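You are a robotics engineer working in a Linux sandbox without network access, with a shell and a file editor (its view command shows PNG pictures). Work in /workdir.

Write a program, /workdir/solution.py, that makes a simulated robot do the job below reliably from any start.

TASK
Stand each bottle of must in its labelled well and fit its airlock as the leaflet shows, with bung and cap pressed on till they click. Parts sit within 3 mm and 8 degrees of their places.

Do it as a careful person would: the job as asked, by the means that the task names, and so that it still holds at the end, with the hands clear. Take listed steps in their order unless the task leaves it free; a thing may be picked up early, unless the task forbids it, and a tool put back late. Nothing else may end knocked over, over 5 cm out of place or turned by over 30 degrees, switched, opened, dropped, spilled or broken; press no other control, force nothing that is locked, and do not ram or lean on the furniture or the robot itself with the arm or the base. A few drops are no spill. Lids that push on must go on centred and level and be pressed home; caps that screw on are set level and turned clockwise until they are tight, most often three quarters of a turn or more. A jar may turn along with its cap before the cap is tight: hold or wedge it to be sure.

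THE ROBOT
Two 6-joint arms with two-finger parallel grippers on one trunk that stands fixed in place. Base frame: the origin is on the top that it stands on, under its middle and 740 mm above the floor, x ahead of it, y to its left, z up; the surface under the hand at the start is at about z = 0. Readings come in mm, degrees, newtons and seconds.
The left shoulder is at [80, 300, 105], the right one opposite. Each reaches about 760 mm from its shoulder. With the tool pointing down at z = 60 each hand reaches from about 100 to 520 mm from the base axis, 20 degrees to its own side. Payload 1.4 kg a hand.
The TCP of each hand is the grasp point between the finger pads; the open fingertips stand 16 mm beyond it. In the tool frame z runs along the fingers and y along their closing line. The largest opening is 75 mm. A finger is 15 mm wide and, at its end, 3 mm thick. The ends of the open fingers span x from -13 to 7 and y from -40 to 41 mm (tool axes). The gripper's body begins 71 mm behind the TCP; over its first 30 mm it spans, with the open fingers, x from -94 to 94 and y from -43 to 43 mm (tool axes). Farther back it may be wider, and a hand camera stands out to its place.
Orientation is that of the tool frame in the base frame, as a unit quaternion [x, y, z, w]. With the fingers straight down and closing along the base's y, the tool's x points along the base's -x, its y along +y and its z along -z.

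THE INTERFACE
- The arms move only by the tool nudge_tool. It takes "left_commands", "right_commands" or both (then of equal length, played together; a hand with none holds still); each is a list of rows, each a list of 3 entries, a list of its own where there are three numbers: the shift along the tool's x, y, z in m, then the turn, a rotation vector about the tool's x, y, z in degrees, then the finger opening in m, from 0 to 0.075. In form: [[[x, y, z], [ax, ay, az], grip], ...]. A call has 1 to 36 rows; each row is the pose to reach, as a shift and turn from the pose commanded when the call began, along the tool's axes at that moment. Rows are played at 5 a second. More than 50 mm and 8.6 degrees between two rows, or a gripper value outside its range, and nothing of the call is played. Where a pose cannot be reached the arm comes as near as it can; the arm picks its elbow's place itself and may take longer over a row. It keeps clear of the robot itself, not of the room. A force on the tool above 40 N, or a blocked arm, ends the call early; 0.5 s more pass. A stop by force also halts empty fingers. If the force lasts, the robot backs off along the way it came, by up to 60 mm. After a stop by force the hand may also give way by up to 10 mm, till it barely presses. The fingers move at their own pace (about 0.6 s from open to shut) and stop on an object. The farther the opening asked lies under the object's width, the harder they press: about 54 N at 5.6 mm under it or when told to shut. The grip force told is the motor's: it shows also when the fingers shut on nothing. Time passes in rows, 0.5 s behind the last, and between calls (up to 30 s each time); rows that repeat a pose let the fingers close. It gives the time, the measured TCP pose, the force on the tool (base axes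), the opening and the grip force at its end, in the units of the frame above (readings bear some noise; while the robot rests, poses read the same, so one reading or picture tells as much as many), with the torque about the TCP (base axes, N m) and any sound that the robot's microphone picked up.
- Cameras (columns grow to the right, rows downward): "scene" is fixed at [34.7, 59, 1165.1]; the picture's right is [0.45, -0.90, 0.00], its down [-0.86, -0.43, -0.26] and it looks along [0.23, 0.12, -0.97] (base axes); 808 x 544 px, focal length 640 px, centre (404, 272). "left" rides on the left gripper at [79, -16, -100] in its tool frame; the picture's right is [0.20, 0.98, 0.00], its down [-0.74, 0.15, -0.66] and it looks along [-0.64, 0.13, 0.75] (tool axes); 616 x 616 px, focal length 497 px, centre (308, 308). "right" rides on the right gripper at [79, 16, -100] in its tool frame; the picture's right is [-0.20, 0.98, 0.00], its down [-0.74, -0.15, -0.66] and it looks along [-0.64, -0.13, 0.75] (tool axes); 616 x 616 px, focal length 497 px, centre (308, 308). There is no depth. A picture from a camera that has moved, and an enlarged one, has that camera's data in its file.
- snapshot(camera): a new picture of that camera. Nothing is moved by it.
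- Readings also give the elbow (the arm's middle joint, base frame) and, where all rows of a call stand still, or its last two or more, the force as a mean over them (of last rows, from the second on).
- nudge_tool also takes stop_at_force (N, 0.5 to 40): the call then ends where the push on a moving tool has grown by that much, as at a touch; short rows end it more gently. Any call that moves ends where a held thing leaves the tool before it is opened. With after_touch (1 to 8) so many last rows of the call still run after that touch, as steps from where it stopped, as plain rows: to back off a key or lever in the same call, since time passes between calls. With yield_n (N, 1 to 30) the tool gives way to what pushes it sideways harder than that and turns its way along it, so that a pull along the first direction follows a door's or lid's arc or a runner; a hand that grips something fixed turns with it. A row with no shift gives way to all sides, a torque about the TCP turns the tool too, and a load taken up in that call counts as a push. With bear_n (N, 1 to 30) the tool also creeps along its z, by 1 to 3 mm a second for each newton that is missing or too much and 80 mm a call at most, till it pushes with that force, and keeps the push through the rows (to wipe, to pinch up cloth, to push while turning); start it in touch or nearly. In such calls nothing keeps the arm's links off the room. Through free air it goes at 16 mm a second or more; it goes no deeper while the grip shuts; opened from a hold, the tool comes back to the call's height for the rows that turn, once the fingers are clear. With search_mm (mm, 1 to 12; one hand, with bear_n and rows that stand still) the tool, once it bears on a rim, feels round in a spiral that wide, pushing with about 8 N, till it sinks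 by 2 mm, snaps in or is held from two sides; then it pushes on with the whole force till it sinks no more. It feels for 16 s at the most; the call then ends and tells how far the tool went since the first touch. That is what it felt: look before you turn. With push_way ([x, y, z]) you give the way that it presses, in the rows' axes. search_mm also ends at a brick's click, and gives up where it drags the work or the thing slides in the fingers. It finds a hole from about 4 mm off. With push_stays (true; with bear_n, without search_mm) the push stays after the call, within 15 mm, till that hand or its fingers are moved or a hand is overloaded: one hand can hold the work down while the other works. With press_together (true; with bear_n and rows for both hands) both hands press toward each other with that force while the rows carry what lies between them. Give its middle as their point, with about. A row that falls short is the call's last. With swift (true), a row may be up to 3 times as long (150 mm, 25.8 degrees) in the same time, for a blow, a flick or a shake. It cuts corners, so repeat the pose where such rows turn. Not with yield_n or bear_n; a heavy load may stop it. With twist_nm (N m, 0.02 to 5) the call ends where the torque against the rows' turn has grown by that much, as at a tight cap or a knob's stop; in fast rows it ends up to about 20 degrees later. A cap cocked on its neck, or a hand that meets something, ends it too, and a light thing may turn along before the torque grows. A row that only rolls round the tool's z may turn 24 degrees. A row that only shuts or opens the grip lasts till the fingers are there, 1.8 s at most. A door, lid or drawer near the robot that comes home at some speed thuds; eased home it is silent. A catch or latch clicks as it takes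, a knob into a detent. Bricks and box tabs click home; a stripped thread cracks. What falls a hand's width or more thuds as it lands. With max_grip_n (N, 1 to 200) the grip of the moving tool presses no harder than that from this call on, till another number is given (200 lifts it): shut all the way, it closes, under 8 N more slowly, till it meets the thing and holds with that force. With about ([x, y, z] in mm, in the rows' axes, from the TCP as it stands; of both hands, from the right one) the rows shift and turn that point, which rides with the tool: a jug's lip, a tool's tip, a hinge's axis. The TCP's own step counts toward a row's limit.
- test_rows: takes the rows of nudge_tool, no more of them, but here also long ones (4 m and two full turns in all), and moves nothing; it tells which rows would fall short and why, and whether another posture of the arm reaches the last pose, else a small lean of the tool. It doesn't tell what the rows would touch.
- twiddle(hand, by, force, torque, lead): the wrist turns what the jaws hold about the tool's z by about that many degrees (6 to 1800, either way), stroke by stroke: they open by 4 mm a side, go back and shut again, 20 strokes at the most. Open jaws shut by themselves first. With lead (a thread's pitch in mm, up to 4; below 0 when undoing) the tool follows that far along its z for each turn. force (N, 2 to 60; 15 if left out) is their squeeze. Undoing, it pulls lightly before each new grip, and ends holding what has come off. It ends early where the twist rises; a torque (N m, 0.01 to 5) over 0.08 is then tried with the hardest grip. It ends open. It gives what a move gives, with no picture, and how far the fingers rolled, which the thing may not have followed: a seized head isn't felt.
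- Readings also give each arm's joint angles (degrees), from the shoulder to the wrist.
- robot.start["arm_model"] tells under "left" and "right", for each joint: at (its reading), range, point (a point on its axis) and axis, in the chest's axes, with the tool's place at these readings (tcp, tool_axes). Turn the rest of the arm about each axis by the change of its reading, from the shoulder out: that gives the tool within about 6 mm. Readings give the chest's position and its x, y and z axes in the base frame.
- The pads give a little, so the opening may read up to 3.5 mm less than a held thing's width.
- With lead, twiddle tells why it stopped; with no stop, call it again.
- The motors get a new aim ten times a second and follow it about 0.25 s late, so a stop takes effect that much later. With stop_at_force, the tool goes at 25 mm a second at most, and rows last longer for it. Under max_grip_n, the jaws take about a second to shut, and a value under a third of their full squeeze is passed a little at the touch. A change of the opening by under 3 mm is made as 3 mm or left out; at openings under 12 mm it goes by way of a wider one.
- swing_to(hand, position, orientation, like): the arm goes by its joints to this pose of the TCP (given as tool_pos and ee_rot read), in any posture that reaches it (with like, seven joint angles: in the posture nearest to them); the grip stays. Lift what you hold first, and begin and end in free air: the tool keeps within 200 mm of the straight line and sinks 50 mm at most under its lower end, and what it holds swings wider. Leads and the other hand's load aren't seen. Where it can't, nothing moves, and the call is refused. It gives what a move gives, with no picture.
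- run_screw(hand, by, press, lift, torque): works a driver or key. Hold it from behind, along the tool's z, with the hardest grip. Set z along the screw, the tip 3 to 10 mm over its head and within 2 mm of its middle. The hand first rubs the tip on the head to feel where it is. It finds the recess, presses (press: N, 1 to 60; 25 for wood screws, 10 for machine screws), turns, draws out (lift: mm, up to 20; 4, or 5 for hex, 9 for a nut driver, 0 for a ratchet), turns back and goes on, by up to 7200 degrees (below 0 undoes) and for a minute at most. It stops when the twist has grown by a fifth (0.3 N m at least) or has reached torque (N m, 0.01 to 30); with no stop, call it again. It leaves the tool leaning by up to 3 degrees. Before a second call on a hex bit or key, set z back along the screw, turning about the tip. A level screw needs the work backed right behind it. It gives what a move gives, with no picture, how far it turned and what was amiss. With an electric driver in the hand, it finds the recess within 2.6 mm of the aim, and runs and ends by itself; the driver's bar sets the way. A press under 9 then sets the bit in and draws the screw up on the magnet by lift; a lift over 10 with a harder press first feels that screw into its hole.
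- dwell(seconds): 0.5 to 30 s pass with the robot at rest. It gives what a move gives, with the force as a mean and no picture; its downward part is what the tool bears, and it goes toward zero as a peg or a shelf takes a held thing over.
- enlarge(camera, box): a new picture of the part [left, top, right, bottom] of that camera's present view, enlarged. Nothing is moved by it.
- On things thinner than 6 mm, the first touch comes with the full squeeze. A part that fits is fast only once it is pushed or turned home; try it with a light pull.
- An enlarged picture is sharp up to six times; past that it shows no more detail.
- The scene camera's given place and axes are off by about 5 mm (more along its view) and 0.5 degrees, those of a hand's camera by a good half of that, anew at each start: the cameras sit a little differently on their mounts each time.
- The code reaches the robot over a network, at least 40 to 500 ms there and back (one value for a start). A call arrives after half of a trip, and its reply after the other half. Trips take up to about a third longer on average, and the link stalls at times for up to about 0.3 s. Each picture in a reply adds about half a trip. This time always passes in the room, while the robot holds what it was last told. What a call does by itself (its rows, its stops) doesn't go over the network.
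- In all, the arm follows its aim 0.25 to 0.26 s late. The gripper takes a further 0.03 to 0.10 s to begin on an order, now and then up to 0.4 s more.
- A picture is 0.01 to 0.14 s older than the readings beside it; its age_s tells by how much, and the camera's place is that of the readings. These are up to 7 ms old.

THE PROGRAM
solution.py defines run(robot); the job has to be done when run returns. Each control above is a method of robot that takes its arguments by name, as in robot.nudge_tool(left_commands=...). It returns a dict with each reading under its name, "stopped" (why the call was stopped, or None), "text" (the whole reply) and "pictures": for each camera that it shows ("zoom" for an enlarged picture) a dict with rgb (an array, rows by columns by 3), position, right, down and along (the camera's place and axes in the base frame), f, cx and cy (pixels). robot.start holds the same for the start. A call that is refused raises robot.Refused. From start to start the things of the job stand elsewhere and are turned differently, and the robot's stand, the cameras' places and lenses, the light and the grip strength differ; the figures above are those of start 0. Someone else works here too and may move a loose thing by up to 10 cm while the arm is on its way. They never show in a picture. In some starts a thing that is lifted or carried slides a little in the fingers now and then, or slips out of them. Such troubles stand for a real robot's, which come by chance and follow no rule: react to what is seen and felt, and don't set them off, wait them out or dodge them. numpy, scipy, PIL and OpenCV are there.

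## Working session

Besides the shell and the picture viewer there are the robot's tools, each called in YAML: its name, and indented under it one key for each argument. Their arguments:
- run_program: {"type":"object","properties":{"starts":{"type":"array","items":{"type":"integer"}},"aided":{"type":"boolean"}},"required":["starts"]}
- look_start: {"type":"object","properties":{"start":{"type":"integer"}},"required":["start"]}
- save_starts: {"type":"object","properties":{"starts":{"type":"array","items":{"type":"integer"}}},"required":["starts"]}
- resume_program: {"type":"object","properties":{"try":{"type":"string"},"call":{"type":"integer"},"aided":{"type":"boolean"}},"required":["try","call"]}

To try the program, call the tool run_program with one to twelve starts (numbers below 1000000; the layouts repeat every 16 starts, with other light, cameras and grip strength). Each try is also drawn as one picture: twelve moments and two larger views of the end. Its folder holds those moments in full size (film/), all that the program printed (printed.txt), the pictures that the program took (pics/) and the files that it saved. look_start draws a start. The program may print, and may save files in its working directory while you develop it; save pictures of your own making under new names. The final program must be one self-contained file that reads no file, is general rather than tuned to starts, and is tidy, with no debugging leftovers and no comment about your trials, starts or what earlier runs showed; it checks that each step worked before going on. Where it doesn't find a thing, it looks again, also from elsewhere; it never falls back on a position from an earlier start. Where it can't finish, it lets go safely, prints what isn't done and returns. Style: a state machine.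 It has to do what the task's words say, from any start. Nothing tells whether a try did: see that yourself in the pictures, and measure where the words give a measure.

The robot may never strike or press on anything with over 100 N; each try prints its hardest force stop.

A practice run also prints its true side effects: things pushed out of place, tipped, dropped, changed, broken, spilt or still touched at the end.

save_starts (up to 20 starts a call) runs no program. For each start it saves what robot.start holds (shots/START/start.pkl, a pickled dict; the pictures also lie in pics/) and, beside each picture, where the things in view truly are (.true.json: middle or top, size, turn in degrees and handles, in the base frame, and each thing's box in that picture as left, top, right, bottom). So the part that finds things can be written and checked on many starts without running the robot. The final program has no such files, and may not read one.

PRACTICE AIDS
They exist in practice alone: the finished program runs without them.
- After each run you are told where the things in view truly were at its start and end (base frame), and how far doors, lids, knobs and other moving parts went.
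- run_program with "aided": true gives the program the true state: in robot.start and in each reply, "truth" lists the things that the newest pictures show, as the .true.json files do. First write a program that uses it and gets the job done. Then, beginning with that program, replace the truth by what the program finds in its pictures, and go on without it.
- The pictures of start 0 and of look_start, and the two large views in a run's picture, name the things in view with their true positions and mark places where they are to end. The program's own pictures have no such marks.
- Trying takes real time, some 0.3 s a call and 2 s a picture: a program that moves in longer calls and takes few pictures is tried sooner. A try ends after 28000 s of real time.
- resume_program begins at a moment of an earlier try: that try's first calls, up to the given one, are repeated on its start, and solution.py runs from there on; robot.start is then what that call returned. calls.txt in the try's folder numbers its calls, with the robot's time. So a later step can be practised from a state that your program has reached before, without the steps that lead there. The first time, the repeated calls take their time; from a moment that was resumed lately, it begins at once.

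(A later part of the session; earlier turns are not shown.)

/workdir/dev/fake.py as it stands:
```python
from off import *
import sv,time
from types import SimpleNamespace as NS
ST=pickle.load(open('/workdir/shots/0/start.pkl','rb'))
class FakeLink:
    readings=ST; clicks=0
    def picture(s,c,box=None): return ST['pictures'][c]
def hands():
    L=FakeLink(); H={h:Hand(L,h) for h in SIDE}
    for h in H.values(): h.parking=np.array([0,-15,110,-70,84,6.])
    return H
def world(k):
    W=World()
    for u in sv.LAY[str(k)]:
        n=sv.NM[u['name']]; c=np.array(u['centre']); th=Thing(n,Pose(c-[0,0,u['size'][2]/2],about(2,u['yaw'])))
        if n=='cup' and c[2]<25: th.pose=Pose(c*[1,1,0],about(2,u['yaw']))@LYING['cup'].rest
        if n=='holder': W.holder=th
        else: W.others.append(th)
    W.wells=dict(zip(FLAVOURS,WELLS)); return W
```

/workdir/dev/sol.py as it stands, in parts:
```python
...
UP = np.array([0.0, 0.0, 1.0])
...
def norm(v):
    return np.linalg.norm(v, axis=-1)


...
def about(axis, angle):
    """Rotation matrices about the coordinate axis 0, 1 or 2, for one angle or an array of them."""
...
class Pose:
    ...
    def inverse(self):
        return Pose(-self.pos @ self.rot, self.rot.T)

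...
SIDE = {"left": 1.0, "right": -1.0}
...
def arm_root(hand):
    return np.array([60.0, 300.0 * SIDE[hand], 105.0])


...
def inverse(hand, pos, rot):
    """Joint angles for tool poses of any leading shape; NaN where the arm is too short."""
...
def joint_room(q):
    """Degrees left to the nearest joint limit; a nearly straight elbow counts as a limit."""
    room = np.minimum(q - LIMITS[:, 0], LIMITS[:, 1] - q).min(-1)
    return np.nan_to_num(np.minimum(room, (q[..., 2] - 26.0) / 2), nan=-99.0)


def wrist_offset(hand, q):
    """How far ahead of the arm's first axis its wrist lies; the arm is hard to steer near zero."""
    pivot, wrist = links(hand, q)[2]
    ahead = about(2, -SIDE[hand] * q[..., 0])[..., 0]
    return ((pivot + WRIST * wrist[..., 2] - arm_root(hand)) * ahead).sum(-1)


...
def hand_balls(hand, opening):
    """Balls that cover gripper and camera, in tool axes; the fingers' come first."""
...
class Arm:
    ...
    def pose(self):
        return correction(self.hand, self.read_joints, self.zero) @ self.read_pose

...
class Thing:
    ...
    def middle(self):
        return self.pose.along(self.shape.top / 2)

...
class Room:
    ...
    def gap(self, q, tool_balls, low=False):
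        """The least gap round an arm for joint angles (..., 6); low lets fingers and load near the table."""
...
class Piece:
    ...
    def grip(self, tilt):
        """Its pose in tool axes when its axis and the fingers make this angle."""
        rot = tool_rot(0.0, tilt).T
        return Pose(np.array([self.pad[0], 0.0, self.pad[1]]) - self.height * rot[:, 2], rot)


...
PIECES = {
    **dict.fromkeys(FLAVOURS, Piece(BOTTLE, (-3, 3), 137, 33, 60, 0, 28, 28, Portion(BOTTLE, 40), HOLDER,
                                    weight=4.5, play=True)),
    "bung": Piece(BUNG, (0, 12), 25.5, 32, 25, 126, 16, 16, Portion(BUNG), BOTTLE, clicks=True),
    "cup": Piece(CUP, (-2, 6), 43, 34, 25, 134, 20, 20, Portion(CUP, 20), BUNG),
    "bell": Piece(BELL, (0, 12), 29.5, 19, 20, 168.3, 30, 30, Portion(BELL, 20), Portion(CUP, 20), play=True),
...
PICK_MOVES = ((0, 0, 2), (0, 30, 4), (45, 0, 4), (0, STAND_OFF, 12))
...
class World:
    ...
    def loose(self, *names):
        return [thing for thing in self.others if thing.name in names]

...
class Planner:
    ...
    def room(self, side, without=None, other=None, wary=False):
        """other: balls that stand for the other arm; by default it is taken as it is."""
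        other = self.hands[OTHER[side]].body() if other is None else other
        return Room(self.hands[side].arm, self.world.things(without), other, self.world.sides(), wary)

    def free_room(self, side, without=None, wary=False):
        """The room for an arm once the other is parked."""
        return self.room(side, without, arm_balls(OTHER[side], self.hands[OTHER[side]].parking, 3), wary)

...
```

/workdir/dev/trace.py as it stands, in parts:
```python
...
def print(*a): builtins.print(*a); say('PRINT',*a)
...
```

```bash
cd /workdir && export OMP_NUM_THREADS=1 OPENBLAS_NUM_THREADS=1 && cat > dev/t47.py <<'E'
from fake import *
import sys, sol
for k in range(16):
    W=world(k)
    for t in W.others:
        if t.name in PIECES:
            d=min(norm((t.middle-arm_root(s))[:2]) for s in SIDE)
            if d<175: print(k,t.name,t.middle.round(),round(d))
H=hands(); W=world(5); P=Planner(W,H); th=W.loose('cup')[1]; W.others=[th]
piece=PIECES['cup']; room=P.free_room('right',th); hand='right'; moves=np.array(PICK_MOVES,float)
for tilt in range(-56,60,7):
  for spin in np.arange(-180,180,15.):
    tool=Pose(th.pose.pos,about(2,spin))@piece.grip(tilt).inverse()
    sh=moves[:,0,None]*UP-moves[:,1,None]*tool.axis
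    q=inverse(hand,tool.pos+sh,np.broadcast_to(tool.rot,(4,3,3))); sl=joint_room(q); wr=wrist_offset(hand,q)
    if sl[0]>0 and wr[0]>20:
        print(tilt,spin,q[0].round(),'slack',sl.round(),'wrist',wr.round(),'gap',room.gap(q,hand_balls(hand,piece.opening),low=True).round())
E
python3 dev/t47.py; grep -h "out of reach\|itself" runs/034_start61/dev.txt runs/034_start50/dev.txt runs/038_start56/dev.txt | cut -c1-400 | sort -u -k2 | head; cat runs/03[56]_start0/printed.txt | cut -c1-600 | head -30
```

```text
0 bung [155. 445.  14.] 173
1 bung [187. 185.  14.] 171
1 bung [216. 269.  14.] 159
2 bell [ 199. -212.   17.] 165
2 cup [ 128. -182.   32.] 136
2 bung [110. 136.  14.] 171
2 cap [ 216. -345.   12.] 162
3 bung [ 163. -264.   14.] 109
4 bell [ 193. -404.   17.] 169
5 plum [207. 289.  71.] 147
5 cup [ 150. -275.   32.] 93
6 quince [200. 290.  71.] 140
6 cap [ 173. -281.   12.] 115
7 bung [217. 342.  14.] 163
8 bung [161. 226.  14.] 125
9 grape [179. 319.  71.] 121
9 cap [ 187. -298.   12.] 127
10 grape [177. 417.  71.] 165
11 bell [ 184. -224.   17.] 145
11 bung [116. 146.  14.] 164
12 bell [  86. -133.   17.] 169
13 cup [ 160. -286.   32.] 101
13 bung [181. 211.  14.] 150
14 plum [ 154. -209.   71.] 131
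-56 -180.0 [162.   0. 165.  69. 105. -10.] slack [10.  7. -1.  1.] wrist [ 80. 104.  80. 145.] gap [-70. -67. -70. -62.]
-56 -150.0 [-133.   -0.  165.   69.   76.   10.] slack [10. 11. -1.  1.] wrist [ 79. 103.  79. 144.] gap [-70. -67. -70. -61.]
-56 -135.0 [-107.    2.  162.   68.   67.   17.] slack [13. 12.  1.  1.] wrist [ 97. 119.  97. 158.] gap [ -70.  -77.  -70. -105.]
-56 -120.0 [-87.   6. 157.  68.  63.  20.] slack [18. 12.  3.  1.] wrist [119. 141. 119. 178.] gap [ -89. -111.  -89. -148.]
-56 -105.0 [-71.  10. 151.  69.  62.  21.] slack [19. 11.  4.  0.] wrist [143. 165. 143. 202.] gap [-102. -128. -102. -171.]
-56 -90.0 [-57.  14. 146.  71.  64.  20.] slack [17. 10.  4. -1.] wrist [167. 189. 167. 226.] gap [-102. -130. -102. -174.]
-56 -75.0 [-46.  18. 140.  74.  66.  18.] slack [14.  7.  2. -3.] wrist [190. 212. 190. 250.] gap [ -89. -116.  -89. -160.]
-56 -60.0 [-34.  22. 135.  76.  69.  15.] slack [12.  5.  0. -6.] wrist [210. 233. 210. 271.] gap [ -65.  -89.  -65. -128.]
-56 -45.0 [-24.  25. 131.  79.  73.  12.] slack [ 9.  3. -2. -8.] wrist [227. 251. 227. 290.] gap [-29. -49. -29. -81.]
-56 -30.0 [-14.  27. 127.  81.  77.   9.] slack [  7.   0.  -3. -10.] wrist [241. 265. 241. 305.] gap [ -2.   1.   1. -22.]
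-56 -15.0 [ -4.  29. 124.  83.  81.   6.] slack [  5.  -1.  -5. -12.] wrist [251. 276. 251. 317.] gap [-2. 14.  7. 29.]
-56 0.0 [  6.  30. 122.  84.  85.   3.] slack [  4.  -2.  -5. -13.] wrist [257. 282. 257. 324.] gap [-2. 14.  7. 26.]
-56 15.0 [ 15.  30. 122.  84.  90.   0.] slack [  4.  -3.  -6. -13.] wrist [260. 285. 260. 326.] gap [-2. 14.  3. 23.]
-56 30.0 [ 25.  30. 122.  84.  94.  -3.] slack [  4.  -2.  -6. -13.] wrist [258. 283. 258. 324.] gap [ -2. -10.  -1.  10.]
-56 45.0 [ 34.  29. 124.  83.  99.  -6.] slack [  5.  -1.  -5. -12.] wrist [252. 276. 252. 317.] gap [-27. -19.  -4.   9.]
-56 60.0 [ 44.  27. 127.  81. 103.  -9.] slack [  7.   0.  -3. -10.] wrist [242. 266. 242. 306.] gap [-35. -19.  -5.   9.]
-56 75.0 [ 54.  25. 130.  79. 107. -12.] slack [ 9.  2. -2. -8.] wrist [228. 252. 228. 291.] gap [-35. -18.  -5.   9.]
-56 90.0 [ 65.  22. 135.  77. 111. -15.] slack [11.  5.  0. -6.] wrist [211. 234. 211. 273.] gap [-34. -18.  -5.  10.]
-56 105.0 [ 76.  19. 140.  74. 114. -17.] slack [14.  7.  2. -3.] wrist [191. 213. 191. 251.] gap [-39. -21. -17.   7.]
-56 120.0 [ 88.  15. 145.  71. 116. -19.] slack [17.  9.  3. -1.] wrist [169. 191. 169. 228.] gap [-64. -35. -35. -47.]
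-56 135.0 [101.  10. 151.  69. 118. -21.] slack [19. 11.  4.  0.] wrist [145. 166. 145. 204.] gap [-60. -39. -53. -32.]
-56 150.0 [117.   6. 157.  68. 117. -20.] slack [18. 12.  4.  1.] wrist [121. 142. 121. 180.] gap [-65. -58. -65. -35.]
-56 165.0 [136.   3. 162.  68. 114. -17.] slack [13. 12.  2.  1.] wrist [ 98. 120.  98. 159.] gap [-69. -70. -69. -56.]
-49 -180.0 [160. -14. 165.  76. 105. -14.] slack [10.  6. -6. -3.] wrist [ 72.  94.  72. 130.] gap [-77. -76. -77. -66.]
-49 -150.0 [-131.  -14.  166.   76.   76.   13.] slack [ 9.  6. -6. -3.] wrist [ 71.  93.  71. 130.] gap [-76. -76. -76. -65.]
-49 -135.0 [-104.  -10.  162.   73.   67.   22.] slack [13.  8. -2. -2.] wrist [ 89. 109.  89. 144.] gap [-73. -73. -73. -90.]
-49 -120.0 [-84.  -5. 158.  71.  64.  25.] slack [17. 10.  1. -1.] wrist [112. 131. 112. 165.] gap [ -76.  -95.  -76. -129.]
-49 -105.0 [-69.   0. 152.  70.  64.  26.] slack [18. 10.  3. -0.] wrist [136. 155. 136. 188.] gap [ -89. -111.  -89. -150.]
-49 -90.0 [-56.   5. 147.  71.  65.  24.] slack [17. 10.  3. -1.] wrist [160. 179. 160. 213.] gap [ -87. -112.  -87. -153.]
-49 -75.0 [-44.  10. 142.  73.  67.  21.] slack [15.  8.  3. -2.] wrist [182. 202. 182. 236.] gap [ -75. -100.  -75. -140.]
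-49 -60.0 [-33.  14. 137.  75.  70.  18.] slack [13.  6.  1. -4.] wrist [202. 223. 202. 258.] gap [ -53.  -75.  -53. -110.]
-49 -45.0 [-23.  17. 133.  77.  74.  15.] slack [11.  4. -0. -6.] wrist [219. 240. 219. 276.] gap [-20. -38. -20. -67.]
-49 -30.0 [-13.  20. 129.  79.  78.  11.] slack [ 9.  3. -1. -8.] wrist [233. 254. 233. 291.] gap [  1.   9.   1. -12.]
-49 -15.0 [ -4.  22. 126.  80.  82.   7.] slack [ 8.  1. -3. -9.] wrist [243. 265. 243. 302.] gap [ 7. 21.  7. 29.]
-49 0.0 [  6.  23. 125.  81.  86.   4.] slack [  7.   0.  -3. -10.] wrist [249. 271. 249. 309.] gap [ 9. 17.  6. 25.]
-49 15.0 [ 15.  23. 124.  81.  90.   0.] slack [  7.   0.  -4. -10.] wrist [251. 274. 251. 311.] gap [ 4. 13.  1. 22.]
-49 30.0 [ 25.  23. 125.  81.  94.  -4.] slack [  7.   0.  -3. -10.] wrist [249. 272. 249. 309.] gap [ 0.  9. -3. 19.]
-49 45.0 [ 34.  22. 126.  80.  98.  -7.] slack [ 8.  1. -3. -9.] wrist [243. 265. 243. 303.] gap [-7.  7. -4. 17.]
-49 60.0 [ 44.  20. 129.  79. 102. -11.] slack [ 9.  3. -2. -8.] wrist [234. 255. 234. 292.] gap [-9.  6. -4. 16.]
-49 75.0 [ 54.  18. 132.  77. 106. -14.] slack [11.  4. -0. -6.] wrist [220. 241. 220. 277.] gap [-9.  7. -3. 16.]
-49 90.0 [ 64.  14. 137.  75. 109. -18.] slack [13.  6.  1. -4.] wrist [203. 224. 203. 259.] gap [-15.   3.  -5.  14.]
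-49 105.0 [ 74.  10. 141.  73. 113. -21.] slack [15.  8.  3. -3.] wrist [184. 204. 184. 238.] gap [-34. -14. -19.   9.]
-49 120.0 [ 86.   6. 147.  71. 115. -24.] slack [17. 10.  3. -1.] wrist [162. 181. 162. 215.] gap [-55. -26. -36. -35.]
-49 135.0 [ 99.   1. 152.  70. 116. -26.] slack [18. 10.  3. -1.] wrist [138. 157. 138. 190.] gap [-53. -40. -53. -22.]
-49 150.0 [114.  -5. 157.  70. 116. -25.] slack [18. 10.  2. -1.] wrist [114. 133. 114. 166.] gap [-63. -59. -63. -42.]
-49 165.0 [133. -10. 162.  73. 113. -22.] slack [13.  8. -2. -2.] wrist [ 90. 110.  90. 145.] gap [-72. -71. -72. -65.]
-42 -180.0 [156. -27. 165.  82. 106. -18.] slack [  6.   0. -10.  -8.] wrist [ 62.  80.  62. 113.] gap [-74. -72. -74. -62.]
-42 -150.0 [-127.  -28.  165.   83.   75.   17.] slack [  5.   0. -11.  -8.] wrist [ 61.  80.  61. 112.] gap [-74. -72. -74. -61.]
-42 -135.0 [-100.  -23.  162.   77.   67.   28.] slack [11.  4. -5. -5.] wrist [ 80.  97.  80. 127.] gap [-77. -74. -77. -79.]
-42 -120.0 [-81. -16. 158.  73.  65.  31.] slack [15.  7. -0. -3.] wrist [103. 119. 103. 149.] gap [ -73.  -89.  -73. -117.]
-42 -105.0 [-66.  -9. 153.  71.  65.  31.] slack [17.  9.  2. -2.] wrist [128. 144. 128. 172.] gap [ -83. -103.  -83. -136.]
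-42 -90.0 [-53.  -3. 148.  71.  67.  29.] slack [17.  9.  3. -1.] wrist [151. 168. 151. 197.] gap [ -80. -102.  -80. -137.]
-42 -75.0 [-42.   2. 143.  72.  69.  25.] slack [16.  9.  3. -2.] wrist [173. 190. 173. 220.] gap [ -66.  -88.  -66. -122.]
-42 -60.0 [-32.   6. 139.  73.  72.  22.] slack [15.  8.  3. -3.] wrist [192. 210. 192. 241.] gap [-42. -62. -42. -93.]
-42 -45.0 [-22.  10. 135.  75.  75.  17.] slack [13.  6.  1. -4.] wrist [209. 228. 209. 259.] gap [ -9. -25.  -9. -51.]
-42 -30.0 [-13.  13. 131.  77.  78.  13.] slack [11.  5.  0. -6.] wrist [222. 241. 222. 274.] gap [ 1. 18.  1. -0.]
-42 -15.0 [ -3.  15. 129.  78.  82.   9.] slack [10.  4. -1. -7.] wrist [232. 251. 232. 284.] gap [ 7. 21.  7. 29.]
-42 0.0 [  6.  16. 127.  79.  86.   4.] slack [ 9.  3. -1. -8.] wrist [238. 258. 238. 291.] gap [ 6. 16.  6. 24.]
-42 15.0 [ 15.  16. 127.  79.  90.   0.] slack [ 9.  3. -1. -8.] wrist [240. 260. 240. 293.] gap [-0. 11. -0. 20.]
-42 30.0 [ 24.  16. 127.  79.  94.  -4.] slack [ 9.  3. -1. -8.] wrist [238. 258. 238. 291.] gap [-4.  8. -4. 18.]
-42 45.0 [ 34.  15. 129.  78.  98.  -9.] slack [10.  4. -1. -7.] wrist [232. 252. 232. 285.] gap [-6.  6. -5. 16.]
-42 60.0 [ 43.  13. 131.  77. 101. -13.] slack [11.  5.  0. -6.] wrist [223. 242. 223. 275.] gap [-5.  6. -3. 16.]
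-42 75.0 [ 52.  10. 134.  75. 105. -17.] slack [13.  6.  1. -5.] wrist [210. 229. 210. 260.] gap [-3.  5. -3. 17.]
-42 90.0 [ 62.   7. 138.  74. 108. -21.] slack [14.  8.  2. -3.] wrist [194. 212. 194. 242.] gap [-11.   2.  -7.  14.]
-42 105.0 [ 73.   2. 143.  72. 111. -25.] slack [16.  9.  3. -2.] wrist [174. 192. 174. 221.] gap [-27.  -6. -21.  11.]
-42 120.0 [ 84.  -3. 148.  71. 113. -29.] slack [17.  9.  3. -1.] wrist [153. 169. 153. 198.] gap [-45. -26. -37. -15.]
-42 135.0 [ 96.  -9. 153.  71. 115. -31.] slack [17.  9.  2. -2.] wrist [129. 145. 129. 174.] gap [-52. -47. -52. -24.]
-42 150.0 [111. -16. 158.  73. 115. -31.] slack [15.  7. -0. -3.] wrist [105. 121. 105. 150.] gap [-68. -66. -68. -46.]
-42 165.0 [129. -22. 162.  77. 113. -28.] slack [11.  4. -5. -5.] wrist [ 81.  98.  81. 129.] gap [-79. -73. -79. -65.]
-35 -180.0 [150. -40. 163.  88. 107. -25.] slack [  0.  -5. -13. -12.] wrist [50. 65. 50. 93.] gap [-74. -72. -65. -68.]
-35 -135.0 [-93. -34. 161.  81.  68.  36.] slack [ 7.  0. -7. -9.] wrist [ 69.  83.  69. 108.] gap [-75. -72. -75. -72.]
-35 -120.0 [-75. -27. 157.  76.  66.  39.] slack [12.  5. -1. -5.] wrist [ 93. 106.  93. 130.] gap [ -71.  -81.  -71. -105.]
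-35 -105.0 [-62. -19. 153.  73.  67.  38.] slack [15.  8.  2. -3.] wrist [118. 131. 118. 154.] gap [ -73.  -91.  -73. -120.]
-35 -90.0 [-50. -12. 149.  71.  68.  34.] slack [17.  9.  3. -2.] wrist [141. 154. 141. 178.] gap [ -69.  -88.  -69. -120.]
-35 -75.0 [-40.  -6. 145.  71.  71.  30.] slack [17.  9.  4. -2.] wrist [162. 176. 162. 201.] gap [ -55.  -74.  -55. -105.]
-35 -60.0 [-30.  -1. 140.  72.  73.  25.] slack [16.  9.  4. -2.] wrist [181. 196. 181. 222.] gap [-32. -49. -32. -77.]
-35 -45.0 [-21.   2. 137.  73.  76.  20.] slack [15.  8.  3. -3.] wrist [197. 213. 197. 239.] gap [ -3. -14.  -3. -37.]
-35 -30.0 [-11.   5. 134.  74.  79.  15.] slack [14.  7.  2. -4.] wrist [210. 226. 210. 253.] gap [ 2. 15.  2. 11.]
-35 -15.0 [ -2.   8. 131.  75.  83.  10.] slack [13.  6.  1. -5.] wrist [219. 236. 219. 264.] gap [ 8. 20.  8. 30.]
-35 0.0 [  6.   9. 130.  76.  86.   5.] slack [12.  5.  1. -5.] wrist [225. 242. 225. 270.] gap [ 3. 14.  6. 25.]
-35 15.0 [ 15.   9. 130.  76.  90.   0.] slack [12.  5.  1. -5.] wrist [227. 244. 227. 272.] gap [-4.  8. -1. 20.]
-35 30.0 [ 24.   9. 130.  76.  93.  -5.] slack [12.  5.  1. -5.] wrist [225. 242. 225. 271.] gap [-8.  4. -4. 17.]
-35 45.0 [ 33.   8. 131.  75.  97. -10.] slack [13.  6.  1. -5.] wrist [219. 236. 219. 264.] gap [-8.  2. -4. 17.]
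-35 60.0 [ 42.   6. 134.  74. 100. -15.] slack [14.  7.  2. -4.] wrist [210. 227. 210. 254.] gap [-5.  2. -1. 16.]
-35 75.0 [ 51.   3. 137.  73. 103. -20.] slack [15.  8.  3. -3.] wrist [198. 214. 198. 240.] gap [-3.  4. -3. 15.]
-35 90.0 [ 60.  -1. 140.  72. 106. -25.] slack [16.  9.  4. -2.] wrist [182. 197. 182. 223.] gap [-9.  1. -9. 16.]
-35 105.0 [ 70.  -6. 144.  71. 109. -30.] slack [17.  9.  4. -2.] wrist [163. 178. 163. 203.] gap [-23. -12. -23.   6.]
-35 120.0 [ 81. -12. 149.  71. 111. -34.] slack [17.  9.  3. -2.] wrist [142. 156. 142. 180.] gap [-38. -32. -38.  -8.]
-35 135.0 [ 92. -18. 153.  72. 113. -37.] slack [16.  8.  2. -3.] wrist [119. 132. 119. 156.] gap [-49. -51. -49. -27.]
-35 150.0 [105. -26. 157.  75. 114. -39.] slack [13.  5. -1. -5.] wrist [ 95. 108.  95. 132.] gap [-69. -67. -69. -46.]
-35 165.0 [123. -34. 161.  81. 113. -36.] slack [ 7.  1. -6. -8.] wrist [ 71.  84.  71. 109.] gap [-76. -71. -76. -63.]
-28 -135.0 [-84. -45. 159.  84.  68.  48.] slack [  4.  -2.  -7. -11.] wrist [59. 68. 59. 87.] gap [-69. -80. -67. -64.]
-28 -120.0 [-68. -36. 157.  78.  68.  48.] slack [10.  3. -2. -7.] wrist [ 83.  92.  83. 110.] gap [-67. -68. -67. -89.]
-28 -105.0 [-56. -28. 153.  74.  69.  45.] slack [14.  7.  2. -4.] wrist [107. 117. 107. 135.] gap [ -58.  -74.  -58. -100.]
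-28 -90.0 [-46. -20. 150.  72.  71.  41.] slack [16.  9.  4. -2.] wrist [129. 140. 129. 159.] gap [-53. -70. -53. -97.]
-28 -75.0 [-36. -14. 146.  71.  73.  35.] slack [17. 10.  4. -1.] wrist [150. 161. 150. 181.] gap [-40. -56. -40. -82.]
-28 -60.0 [-27.  -9. 142.  71.  75.  29.] slack [17. 10.  5. -1.] wrist [168. 180. 168. 200.] gap [-18. -33. -18. -56.]
-28 -45.0 [-19.  -5. 139.  72.  78.  24.] slack [16.  9.  4. -2.] wrist [183. 196. 183. 217.] gap [ -3.  -1.  -3. -20.]
-28 -30.0 [-10.  -2. 136.  73.  81.  18.] slack [15.  9.  4. -2.] wrist [195. 208. 195. 231.] gap [ 2. 13.  2. 22.]
-28 -15.0 [ -2.   0. 134.  73.  84.  12.] slack [15.  8.  3. -3.] wrist [204. 218. 204. 241.] gap [ 8. 17.  8. 29.]
-28 0.0 [  7.   1. 133.  74.  87.   6.] slack [14.  8.  3. -3.] wrist [209. 223. 209. 247.] gap [ 2.  8.  7. 22.]
-28 15.0 [ 15.   2. 132.  74.  90.   0.] slack [14.  8.  3. -3.] wrist [211. 225. 211. 249.] gap [-6.  2. -1. 17.]
-28 30.0 [ 24.   2. 133.  74.  93.  -6.] slack [14.  8.  3. -3.] wrist [210. 224. 210. 247.] gap [-11.  -2.  -5.  14.]
-28 45.0 [ 32.   0. 134.  73.  96. -12.] slack [15.  8.  3. -3.] wrist [204. 218. 204. 241.] gap [-11.  -3.  -4.  12.]
-28 60.0 [ 40.  -2. 136.  73.  99. -17.] slack [15.  9.  4. -2.] wrist [196. 209. 196. 232.] gap [-7. -1.  1. 13.]
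-28 75.0 [ 49.  -5. 139.  72. 102. -23.] slack [16.  9.  4. -2.] wrist [184. 197. 184. 218.] gap [-3.  5. -3. 16.]
-28 90.0 [ 58.  -9. 142.  71. 104. -29.] slack [17. 10.  5. -1.] wrist [169. 181. 169. 202.] gap [-12.  -2. -12.  13.]
-28 105.0 [ 67. -14. 145.  71. 107. -35.] slack [17. 10.  4. -1.] wrist [151. 162. 151. 182.] gap [-25. -19. -25.   1.]
-28 120.0 [ 76. -20. 149.  72. 109. -40.] slack [16.  9.  4. -2.] wrist [131. 141. 131. 160.] gap [-38. -37. -38. -12.]
-28 135.0 [ 87. -27. 153.  74. 111. -45.] slack [14.  7.  2. -4.] wrist [109. 118. 109. 136.] gap [-48. -53. -48. -28.]
-28 150.0 [ 98. -35. 156.  77. 112. -48.] slack [11.  3. -2. -7.] wrist [ 85.  94.  85. 112.] gap [-66. -64. -66. -43.]
-28 165.0 [113. -44. 159.  83. 112. -48.] slack [  5.  -2.  -7. -11.] wrist [60. 70. 60. 89.] gap [-68. -80. -73. -63.]
-21 -135.0 [-68. -53. 157.  84.  71.  65.] slack [  4.  -3.  -6. -13.] wrist [50. 55. 50. 67.] gap [-71. -76. -66. -55.]
-21 -120.0 [-58. -44. 155.  79.  71.  61.] slack [ 9.  2. -1. -8.] wrist [74. 79. 74. 91.] gap [-61. -70. -61. -68.]
-21 -105.0 [-49. -35. 153.  75.  73.  55.] slack [13.  6.  2. -5.] wrist [ 97. 103.  97. 115.] gap [-48. -52. -48. -74.]
-21 -90.0 [-40. -28. 150.  72.  74.  48.] slack [16.  8.  4. -2.] wrist [118. 125. 118. 138.] gap [-41. -47. -37. -69.]
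-21 -75.0 [-32. -22. 147.  71.  76.  41.] slack [17. 10.  5. -1.] wrist [137. 145. 137. 159.] gap [-30. -34. -28. -55.]
-21 -60.0 [-24. -17. 144.  71.  78.  34.] slack [17. 10.  5. -1.] wrist [154. 163. 154. 178.] gap [-17. -13. -16. -32.]
-21 -45.0 [-16. -13. 141.  71.  80.  27.] slack [17. 10.  6. -1.] wrist [168. 177. 168. 193.] gap [-4.  3. -4. -0.]
< truncated lines 144-185 >
...118.] gap [-38. -35. -30.  -9.]
-7 -60.0 [-14. -31. 146.  70.  85.  46.] slack [18. 11.  7.  0.] wrist [125. 127. 125. 132.] gap [-28. -25. -22.  -4.]
-7 -45.0 [ -8. -28. 144.  69.  86.  37.] slack [19. 12.  8.  1.] wrist [136. 139. 136. 144.] gap [-16. -12. -11.   3.]
-7 -30.0 [ -3. -25. 143.  68.  87.  27.] slack [20. 12.  8.  2.] wrist [144. 148. 144. 153.] gap [-3.  1. -1. 10.]
-7 -15.0 [  3. -23. 142.  68.  88.  18.] slack [20. 13.  9.  2.] wrist [151. 154. 151. 160.] gap [-8. 12.  8. 18.]
-7 0.0 [  9. -22. 141.  68.  89.   9.] slack [20. 13.  9.  2.] wrist [155. 158. 155. 164.] gap [-22.  -1.  -1.  14.]
-7 15.0 [ 15. -22. 141.  68.  90.   0.] slack [20. 13.  9.  2.] wrist [156. 160. 156. 166.] gap [-32. -14. -14.   4.]
-7 30.0 [ 21. -22. 141.  68.  91.  -9.] slack [20. 13.  9.  2.] wrist [155. 159. 155. 165.] gap [-36. -18. -18.   0.]
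-7 45.0 [ 27. -23. 142.  68.  92. -18.] slack [20. 13.  9.  2.] wrist [151. 155. 151. 160.] gap [-30. -12. -11.   4.]
-7 60.0 [ 33. -25. 143.  68.  93. -27.] slack [20. 13.  9.  2.] wrist [145. 148. 145. 154.] gap [-19.   2.  -0.  11.]
-7 75.0 [ 39. -28. 144.  69.  94. -36.] slack [19. 12.  8.  1.] wrist [136. 139. 136. 144.] gap [-15. -11. -11.   3.]
-7 90.0 [ 44. -31. 146.  70.  95. -46.] slack [18. 11.  7.  0.] wrist [126. 128. 126. 133.] gap [-27. -24. -21.  -3.]
-7 105.0 [ 49. -35. 148.  71.  96. -56.] slack [17. 10.  6. -1.] wrist [113. 115. 113. 119.] gap [-37. -35. -29. -18.]
-7 120.0 [ 53. -40. 149.  73.  96. -66.] slack [15.  8.  4. -2.] wrist [ 99. 100.  99. 103.] gap [-42. -41. -38. -38.]
-7 135.0 [ 57. -45. 151.  76.  97. -78.] slack [12.  6.  2. -4.] wrist [83. 84. 83. 86.] gap [-58. -60. -56. -57.]
-7 150.0 [ 58. -51. 152.  79.  97. -92.] slack [ 9.  3.  0. -7.] wrist [67. 67. 67. 67.] gap [-75. -77. -71. -79.]
-7 165.0 [  54.  -57.  153.   82.   97. -111.] slack [ 6.  0. -2. -9.] wrist [51. 50. 51. 48.] gap [-83. -88. -82. -97.]
0 -120.0 [ -9. -50. 150.  79.  90. 111.] slack [ 7.  2. -0. -7.] wrist [70. 70. 70. 70.] gap [-65. -52. -44. -20.]
0 -105.0 [-11. -47. 150.  77.  90.  94.] slack [11.  5.  2. -5.] wrist [81. 81. 81. 81.] gap [-55. -48. -37. -18.]
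0 -90.0 [-11. -43. 149.  74.  90.  79.] slack [14.  7.  4. -3.] wrist [92. 92. 92. 92.] gap [-44. -38. -31. -13.]
0 -75.0 [ -9. -40. 148.  72.  90.  66.] slack [16.  9.  6. -1.] wrist [102. 102. 102. 102.] gap [-39. -38. -30. -10.]
0 -60.0 [ -6. -37. 147.  70.  90.  54.] slack [18. 11.  7.  0.] wrist [112. 112. 112. 112.] gap [-33. -31. -25.  -8.]
0 -45.0 [ -2. -35. 146.  69.  90.  43.] slack [19. 12.  9.  1.] wrist [120. 120. 120. 120.] gap [-22. -21. -16.  -4.]
0 -30.0 [  2. -33. 145.  68.  90.  32.] slack [20. 13. 10.  2.] wrist [126. 126. 126. 126.] gap [-10.  -9.  -5.   1.]
0 -15.0 [  6. -31. 145.  67.  90.  21.] slack [21. 14. 10.  3.] wrist [131. 131. 131. 131.] gap [-13.   3.   5.   8.]
0 0.0 [ 11. -31. 144.  66.  90.  11.] slack [22. 14. 11.  3.] wrist [134. 134. 134. 134.] gap [-31.  -8.  -1.  11.]
0 15.0 [ 15. -30. 144.  66.  90.   0.] slack [22. 14. 11.  3.] wrist [135. 135. 135. 135.] gap [-45. -22. -17.  -1.]
0 30.0 [ 20. -31. 144.  66.  90. -10.] slack [22. 14. 11.  3.] wrist [134. 134. 134. 134.] gap [-48. -26. -21.  -4.]
0 45.0 [ 25. -31. 144.  67.  90. -20.] slack [21. 14. 10.  3.] wrist [132. 132. 132. 132.] gap [-39. -15. -11.   4.]
0 60.0 [ 29. -33. 145.  68.  90. -31.] slack [20. 13. 10.  2.] wrist [127. 127. 127. 127.] gap [-22.  -8.  -5.   2.]
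0 75.0 [ 33. -35. 146.  69.  90. -42.] slack [19. 12.  9.  1.] wrist [120. 120. 120. 120.] gap [-22. -20. -15.  -4.]
0 90.0 [ 37. -37. 147.  70.  90. -53.] slack [18. 11.  7.  0.] wrist [112. 112. 112. 112.] gap [-32. -31. -24.  -8.]
0 105.0 [ 40. -40. 148.  72.  90. -65.] slack [16.  9.  6. -1.] wrist [103. 103. 103. 103.] gap [-39. -37. -30. -17.]
0 120.0 [ 42. -43. 149.  74.  90. -78.] slack [14.  7.  4. -3.] wrist [92. 92. 92. 92.] gap [-43. -38. -31. -27.]
0 135.0 [ 42. -46. 150.  77.  90. -93.] slack [11.  5.  2. -5.] wrist [81. 81. 81. 81.] gap [-55. -47. -37. -35.]
0 150.0 [  41.  -50.  150.   79.   90. -109.] slack [ 9.  3. -0. -7.] wrist [71. 71. 71. 71.] gap [-63. -51. -44. -39.]
7 -105.0 [  3. -44. 148.  78.  97. 109.] slack [ 9.  3.  0. -6.] wrist [85. 86. 85. 88.] gap [-53. -41. -34. -11.]
7 -90.0 [  3. -43. 148.  76.  97.  93.] slack [12.  6.  3. -5.] wrist [90. 90. 90. 91.] gap [-46. -38. -28. -10.]
7 -75.0 [  3. -43. 148.  73.  97.  78.] slack [15.  8.  5. -3.] wrist [95. 95. 95. 94.] gap [-40. -38. -31. -10.]
7 -60.0 [  4. -42. 148.  71.  96.  64.] slack [17. 10.  7. -1.] wrist [101.  99. 101.  97.] gap [-37. -37. -28. -12.]
7 -45.0 [  6. -41. 147.  69.  95.  50.] slack [19. 12.  9.  1.] wrist [105. 103. 105.  99.] gap [-29. -30. -21. -11.]
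7 -30.0 [  8. -40. 147.  67.  94.  38.] slack [21. 13. 11.  2.] wrist [109. 106. 109. 101.] gap [-17. -19. -11.  -8.]
7 -15.0 [ 10. -40. 147.  66.  93.  25.] slack [22. 14. 12.  3.] wrist [112. 108. 112. 103.] gap [-17.  -7.   0.  -3.]
7 0.0 [ 13. -39. 147.  66.  92.  13.] slack [22. 15. 12.  4.] wrist [113. 110. 113. 104.] gap [-38. -16.  -4.   5.]
7 15.0 [ 15. -39. 147.  65.  90.   0.] slack [23. 15. 13.  4.] wrist [114. 110. 114. 104.] gap [-55. -30. -19.  -9.]
7 30.0 [ 18. -39. 147.  66.  89. -12.] slack [22. 15. 12.  4.] wrist [114. 110. 114. 104.] gap [-58. -34. -23. -11.]
7 45.0 [ 21. -40. 147.  66.  87. -24.] slack [22. 14. 12.  3.] wrist [112. 109. 112. 103.] gap [-44. -20.  -8.  -2.]
7 60.0 [ 23. -40. 147.  67.  86. -37.] slack [21. 13. 11.  2.] wrist [109. 106. 109. 102.] gap [-23. -19. -10.  -8.]
7 75.0 [ 25. -41. 147.  69.  85. -50.] slack [19. 12.  9.  1.] wrist [105. 103. 105.  99.] gap [-28. -29. -20. -11.]
7 90.0 [ 27. -42. 147.  71.  84. -63.] slack [17. 10.  7. -1.] wrist [101.  99. 101.  97.] gap [-36. -36. -27. -12.]
7 105.0 [ 28. -42. 148.  73.  83. -77.] slack [15.  8.  5. -3.] wrist [96. 95. 96. 94.] gap [-40. -38. -31. -10.]
7 120.0 [ 28. -43. 148.  76.  83. -92.] slack [12.  6.  3. -4.] wrist [90. 91. 90. 91.] gap [-46. -38. -28. -10.]
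7 135.0 [  28.  -44.  148.   78.   83. -107.] slack [10.  3.  0. -6.] wrist [85. 86. 85. 89.] gap [-53. -41. -34. -11.]
14 -90.0 [ 16. -41. 147.  78. 103. 107.] slack [10.  3.  0. -7.] wrist [ 94.  96.  94. 101.] gap [-47. -36. -25.  -6.]
14 -75.0 [ 16. -43. 147.  75. 104.  91.] slack [13.  6.  3. -5.] wrist [93. 94. 93. 96.] gap [-39. -36. -30.  -8.]
14 -60.0 [ 16. -44. 148.  73. 104.  76.] slack [15.  8.  6. -3.] wrist [93. 92. 93. 90.] gap [-40. -40. -31. -14.]
14 -45.0 [ 16. -45. 148.  70. 102.  60.] slack [18. 10.  8. -1.] wrist [93. 90. 93. 85.] gap [-34. -38. -26. -17.]
14 -30.0 [ 16. -47. 149.  68. 100.  45.] slack [20. 12. 11.  1.] wrist [93. 88. 93. 81.] gap [-26. -30. -17. -17.]
14 -15.0 [ 16. -48. 149.  66.  97.  30.] slack [22. 14. 13.  3.] wrist [93. 86. 93. 77.] gap [-18. -18.  -6. -14.]
14 0.0 [ 16. -48. 149.  65.  94.  15.] slack [23. 15. 14.  4.] wrist [93. 86. 93. 74.] gap [-40. -22. -13.  -7.]
14 15.0 [ 16. -48. 149.  65.  90.   1.] slack [23. 15. 14.  4.] wrist [93. 85. 93. 73.] gap [-60. -37. -25. -16.]
14 30.0 [ 15. -48. 149.  65.  87. -14.] slack [23. 15. 14.  4.] wrist [93. 86. 93. 74.] gap [-63. -39. -28. -15.]
14 45.0 [ 15. -48. 149.  66.  83. -29.] slack [22. 14. 13.  3.] wrist [93. 86. 93. 76.] gap [-44. -24. -15. -13.]
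14 60.0 [ 15. -47. 149.  68.  80. -44.] slack [20. 13. 11.  1.] wrist [93. 88. 93. 80.] gap [-25. -29. -16. -17.]
14 75.0 [ 15. -46. 148.  70.  78. -59.] slack [18. 10.  9. -1.] wrist [93. 90. 93. 85.] gap [-34. -37. -25. -17.]
14 90.0 [ 15. -44. 148.  72.  76. -75.] slack [16.  8.  6. -3.] wrist [93. 92. 93. 90.] gap [-40. -40. -30. -15.]
14 105.0 [ 15. -43. 148.  75.  76. -90.] slack [13.  6.  3. -5.] wrist [93. 94. 93. 95.] gap [-40. -37. -30.  -8.]
14 120.0 [  15.  -41.  147.   78.   76. -105.] slack [10.  3.  0. -7.] wrist [ 94.  96.  94. 100.] gap [-47. -36. -25.  -7.]
21 -75.0 [ 29. -40. 147.  78. 110. 105.] slack [10.  3. -0. -9.] wrist [ 96.  99.  96. 107.] gap [-42. -33. -30. -10.]
21 -60.0 [ 29. -44. 148.  75. 111.  89.] slack [13.  5.  3. -7.] wrist [90. 91. 90. 95.] gap [-42. -42. -33. -28.]
21 -45.0 [ 29. -48. 149.  72. 110.  73.] slack [16.  7.  6. -5.] wrist [85. 82. 85. 81.] gap [-39. -45. -31. -45.]
21 -30.0 [ 27. -52. 150.  70. 108.  55.] slack [18. 10. 10. -3.] wrist [79. 74. 79. 68.] gap [-35. -40. -24. -59.]
21 -15.0 [ 24. -55. 151.  67. 103.  37.] slack [21. 13. 13. -0.] wrist [75. 67. 75. 56.] gap [-29. -29. -13. -64.]
21 0.0 [ 20. -57. 152.  66.  97.  19.] slack [22. 14. 14.  3.] wrist [72. 62. 72. 46.] gap [-38. -24. -20. -46.]
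21 15.0 [ 16. -58. 152.  65.  90.   1.] slack [23. 15. 15.  4.] wrist [71. 60. 71. 42.] gap [-57. -40. -33. -22.]
21 30.0 [ 11. -57. 152.  66.  83. -18.] slack [22. 15. 15.  3.] wrist [72. 62. 72. 46.] gap [-61. -38. -33. -18.]
21 45.0 [  7. -55. 151.  67.  77. -36.] slack [21. 13. 13. -0.] wrist [75. 67. 75. 55.] gap [-41. -29. -21. -24.]
21 60.0 [  4. -52. 150.  69.  73. -54.] slack [19. 10. 10. -3.] wrist [79. 73. 79. 67.] gap [-34. -39. -23. -26.]
21 75.0 [  2. -48. 149.  72.  70. -72.] slack [16.  7.  7. -5.] wrist [84. 82. 84. 81.] gap [-39. -45. -31. -23.]
21 90.0 [  2. -44. 148.  75.  69. -88.] slack [13.  5.  3. -7.] wrist [90. 90. 90. 94.] gap [-42. -42. -33. -16.]
21 105.0 [   2.  -40.  147.   78.   70. -104.] slack [10.  3.  0. -8.] wrist [ 96.  99.  96. 106.] gap [-41. -34. -30. -12.]
28 -60.0 [ 43. -40. 148.  79. 117. 104.] slack [  9.   1.  -1. -11.] wrist [ 93.  97.  93. 107.] gap [-42. -42. -35. -27.]
28 -45.0 [ 43. -47. 150.  76. 118.  88.] slack [ 12.   3.   3. -11.] wrist [81. 82. 81. 89.] gap [-43. -50. -37. -52.]
28 -30.0 [ 42. -54. 151.  73. 117.  70.] slack [ 15.   5.   7. -11.] wrist [70. 67. 70. 69.] gap [-48. -67. -50. -77.]
28 -15.0 [ 37. -61. 153.  70. 112.  49.] slack [ 18.   8.  11. -10.] wrist [60. 53. 60. 47.] gap [ -52.  -82.  -53. -103.]
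28 0.0 [ 28. -66. 154.  67. 103.  26.] slack [21. 12. 14. -7.] wrist [53. 41. 53. 26.] gap [ -39.  -69.  -35. -128.]
28 15.0 [ 16. -68. 154.  66.  90.   1.] slack [20. 14. 16.  3.] wrist [50. 36. 50. 12.] gap [-61. -39. -39. -24.]
28 30.0 [  3. -66. 154.  67.  78. -24.] slack [21. 12. 15. -6.] wrist [52. 40. 52. 25.] gap [-62. -36. -39. -29.]
28 45.0 [ -6. -61. 153.  70.  69. -47.] slack [ 18.   8.  11. -10.] wrist [59. 52. 59. 46.] gap [-40. -39. -25. -35.]
28 60.0 [-11. -54. 152.  73.  64. -68.] slack [ 15.   5.   7. -10.] wrist [69. 66. 69. 67.] gap [-43. -49. -30. -35.]
28 75.0 [-12. -47. 150.  76.  62. -87.] slack [ 12.   3.   3. -11.] wrist [81. 81. 81. 87.] gap [-42. -51. -36. -27.]
28 90.0 [ -12.  -41.  148.   79.   63. -103.] slack [  9.   1.  -1. -11.] wrist [ 92.  96.  92. 106.] gap [-42. -42. -35. -30.]
28 105.0 [ -10.  -35.  147.   81.   65. -117.] slack [  1.  -7.  -3. -16.] wrist [103. 109. 103. 123.] gap [-43. -33. -29. -28.]
35 -45.0 [ 58. -42. 150.  81. 124. 105.] slack [  7.  -2.  -3. -16.] wrist [ 83.  89.  83. 104.] gap [-51. -53. -50. -36.]
35 -30.0 [ 59. -51. 152.  78. 125.  89.] slack [ 10.  -2.   1. -16.] wrist [67. 69. 67. 80.] gap [-78. -82. -73. -61.]
35 -15.0 [ 56. -62. 154.  75. 123.  67.] slack [ 13.  -1.   5. -20.] wrist [50. 47. 50. 56.] gap [ -96. -110.  -96.  -76.]
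35 0.0 [ 44. -73. 155.  71. 114.  39.] slack [ 15.   2.  12. -27.] wrist [36. 26. 36. 32.] gap [ -93. -136.  -92.  -65.]
35 15.0 [ 17. -79. 156.  68.  91.   1.] slack [  9.   8.  16. -60.] wrist [29. 12. 29. 17.] gap [-63. -43. -42. -27.]
35 30.0 [-12. -74. 155.  71.  68. -36.] slack [ 14.   2.  12. -28.] wrist [35. 25. 35. 31.] gap [-62. -45. -42. -46.]
35 45.0 [-25. -63. 154.  75.  57. -66.] slack [ 13.  -1.   6. -20.] wrist [49. 46. 49. 54.] gap [-48. -52. -27. -47.]
35 60.0 [-28. -52. 152.  78.  55. -88.] slack [ 10.  -2.   1. -17.] wrist [65. 67. 65. 79.] gap [-50. -59. -37. -44.]
35 75.0 [ -27.  -43.  150.   80.   56. -104.] slack [  8.  -2.  -2. -16.] wrist [ 82.  87.  82. 102.] gap [-45. -54. -41. -47.]
42 -30.0 [ 76. -44. 153.  85. 130. 111.] slack [  3. -10.  -7. -28.] wrist [69. 77. 69. 98.] gap [-77. -65. -77. -46.]
42 -15.0 [ 79. -56. 155.  85. 132.  96.] slack [  3. -11.  -5. -30.] wrist [48. 53. 48. 74.] gap [-113.  -86. -108.  -59.]
42 0.0 [ 77. -71. 156.  83. 131.  72.] slack [  5. -18.  -0. -41.] wrist [26. 29. 26. 54.] gap [-141.  -85. -138.  -53.]
42 30.0 [-45. -72. 156.  82.  50. -70.] slack [  6. -19.   0. -42.] wrist [24. 27. 24. 53.] gap [-60. -59. -41. -52.]
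42 45.0 [-48. -57. 155.  85.  48. -95.] slack [  3. -11.  -5. -31.] wrist [46. 51. 46. 73.] gap [-57. -64. -35. -59.]
42 60.0 [ -45.  -45.  153.   85.   50. -110.] slack [  3. -10.  -7. -28.] wrist [68. 75. 68. 96.] gap [-55. -66. -44. -66.]
[751]    text: None ["left hand out of reach, approached as far as the arm can: row 1 (row 1: the arm would meet the robot's body; short by 4.0 mm and 2.0 degrees)"]
[701]    text: None ["left hand out of reach, approached as far as the arm can: row 1 (row 1: the arm would meet the robot's body; short by 7.0 mm and 3.0 degrees)"]
[718]    text: None ["left hand out of reach, approached as far as the arm can: row 2 (row 2: the arm would meet the robot's body; short by 4.0 mm and 0.0 degrees)"]
[579]    text: None ["left hand out of reach, approached as far as the arm can: row 3 (row 3: the arm would meet the robot's body; short by 10.0 mm and 2.0 degrees)"]
[612]    text: None ["left hand out of reach, approached as far as the arm can: row 3 (row 3: the arm would meet the robot's body; short by 5.0 mm and 0.0 degrees)"]
[476]    text: None ["left hand out of reach, approached as far as the arm can: row 3 (row 3: the arm would meet the robot's body; short by 7.0 mm and 0.0 degrees)"]
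[595]    text: None ["left hand out of reach, approached as far as the arm can: row 3 (row 3: the arm would meet the robot's body; short by 7.0 mm and 1.0 degrees)"]
[443]    text: None ["left hand out of reach, approached as far as the arm can: row 3 (row 3: the arm would meet the robot's body; short by 8.0 mm and 0.0 degrees)"]
[460]    text: None ["left hand out of reach, approached as far as the arm can: row 4 (row 4: the arm would meet the robot's body; short by 7.0 mm and 0.0 degrees)"]
[645]    text: None ["left hand out of reach, approached as far as the arm can: row 5 (row 5: the arm would meet the robot's body; short by 11.0 mm and 1.0 degrees)"]
[0, 0, 90, 13]
every row is in reach
every row is in reach
every row is in reach
Traceback (most recent call last):
  File "solution.py", line 2650, in run
    for k in (0,1,95,150): print(out[k][2][:500])
                                 ~~~^^^
IndexError: list index out of range
[90, 50, 90, 13]
every row is in reach
left hand would fall short: row 26, 27, 28, 29, 30, 31, 32, 33, 34, 35, 36 (row 26: the arm would meet the robot's body; short by 18.0 mm and 2.0 degrees; no clear posture reaches the last pose from here)
```

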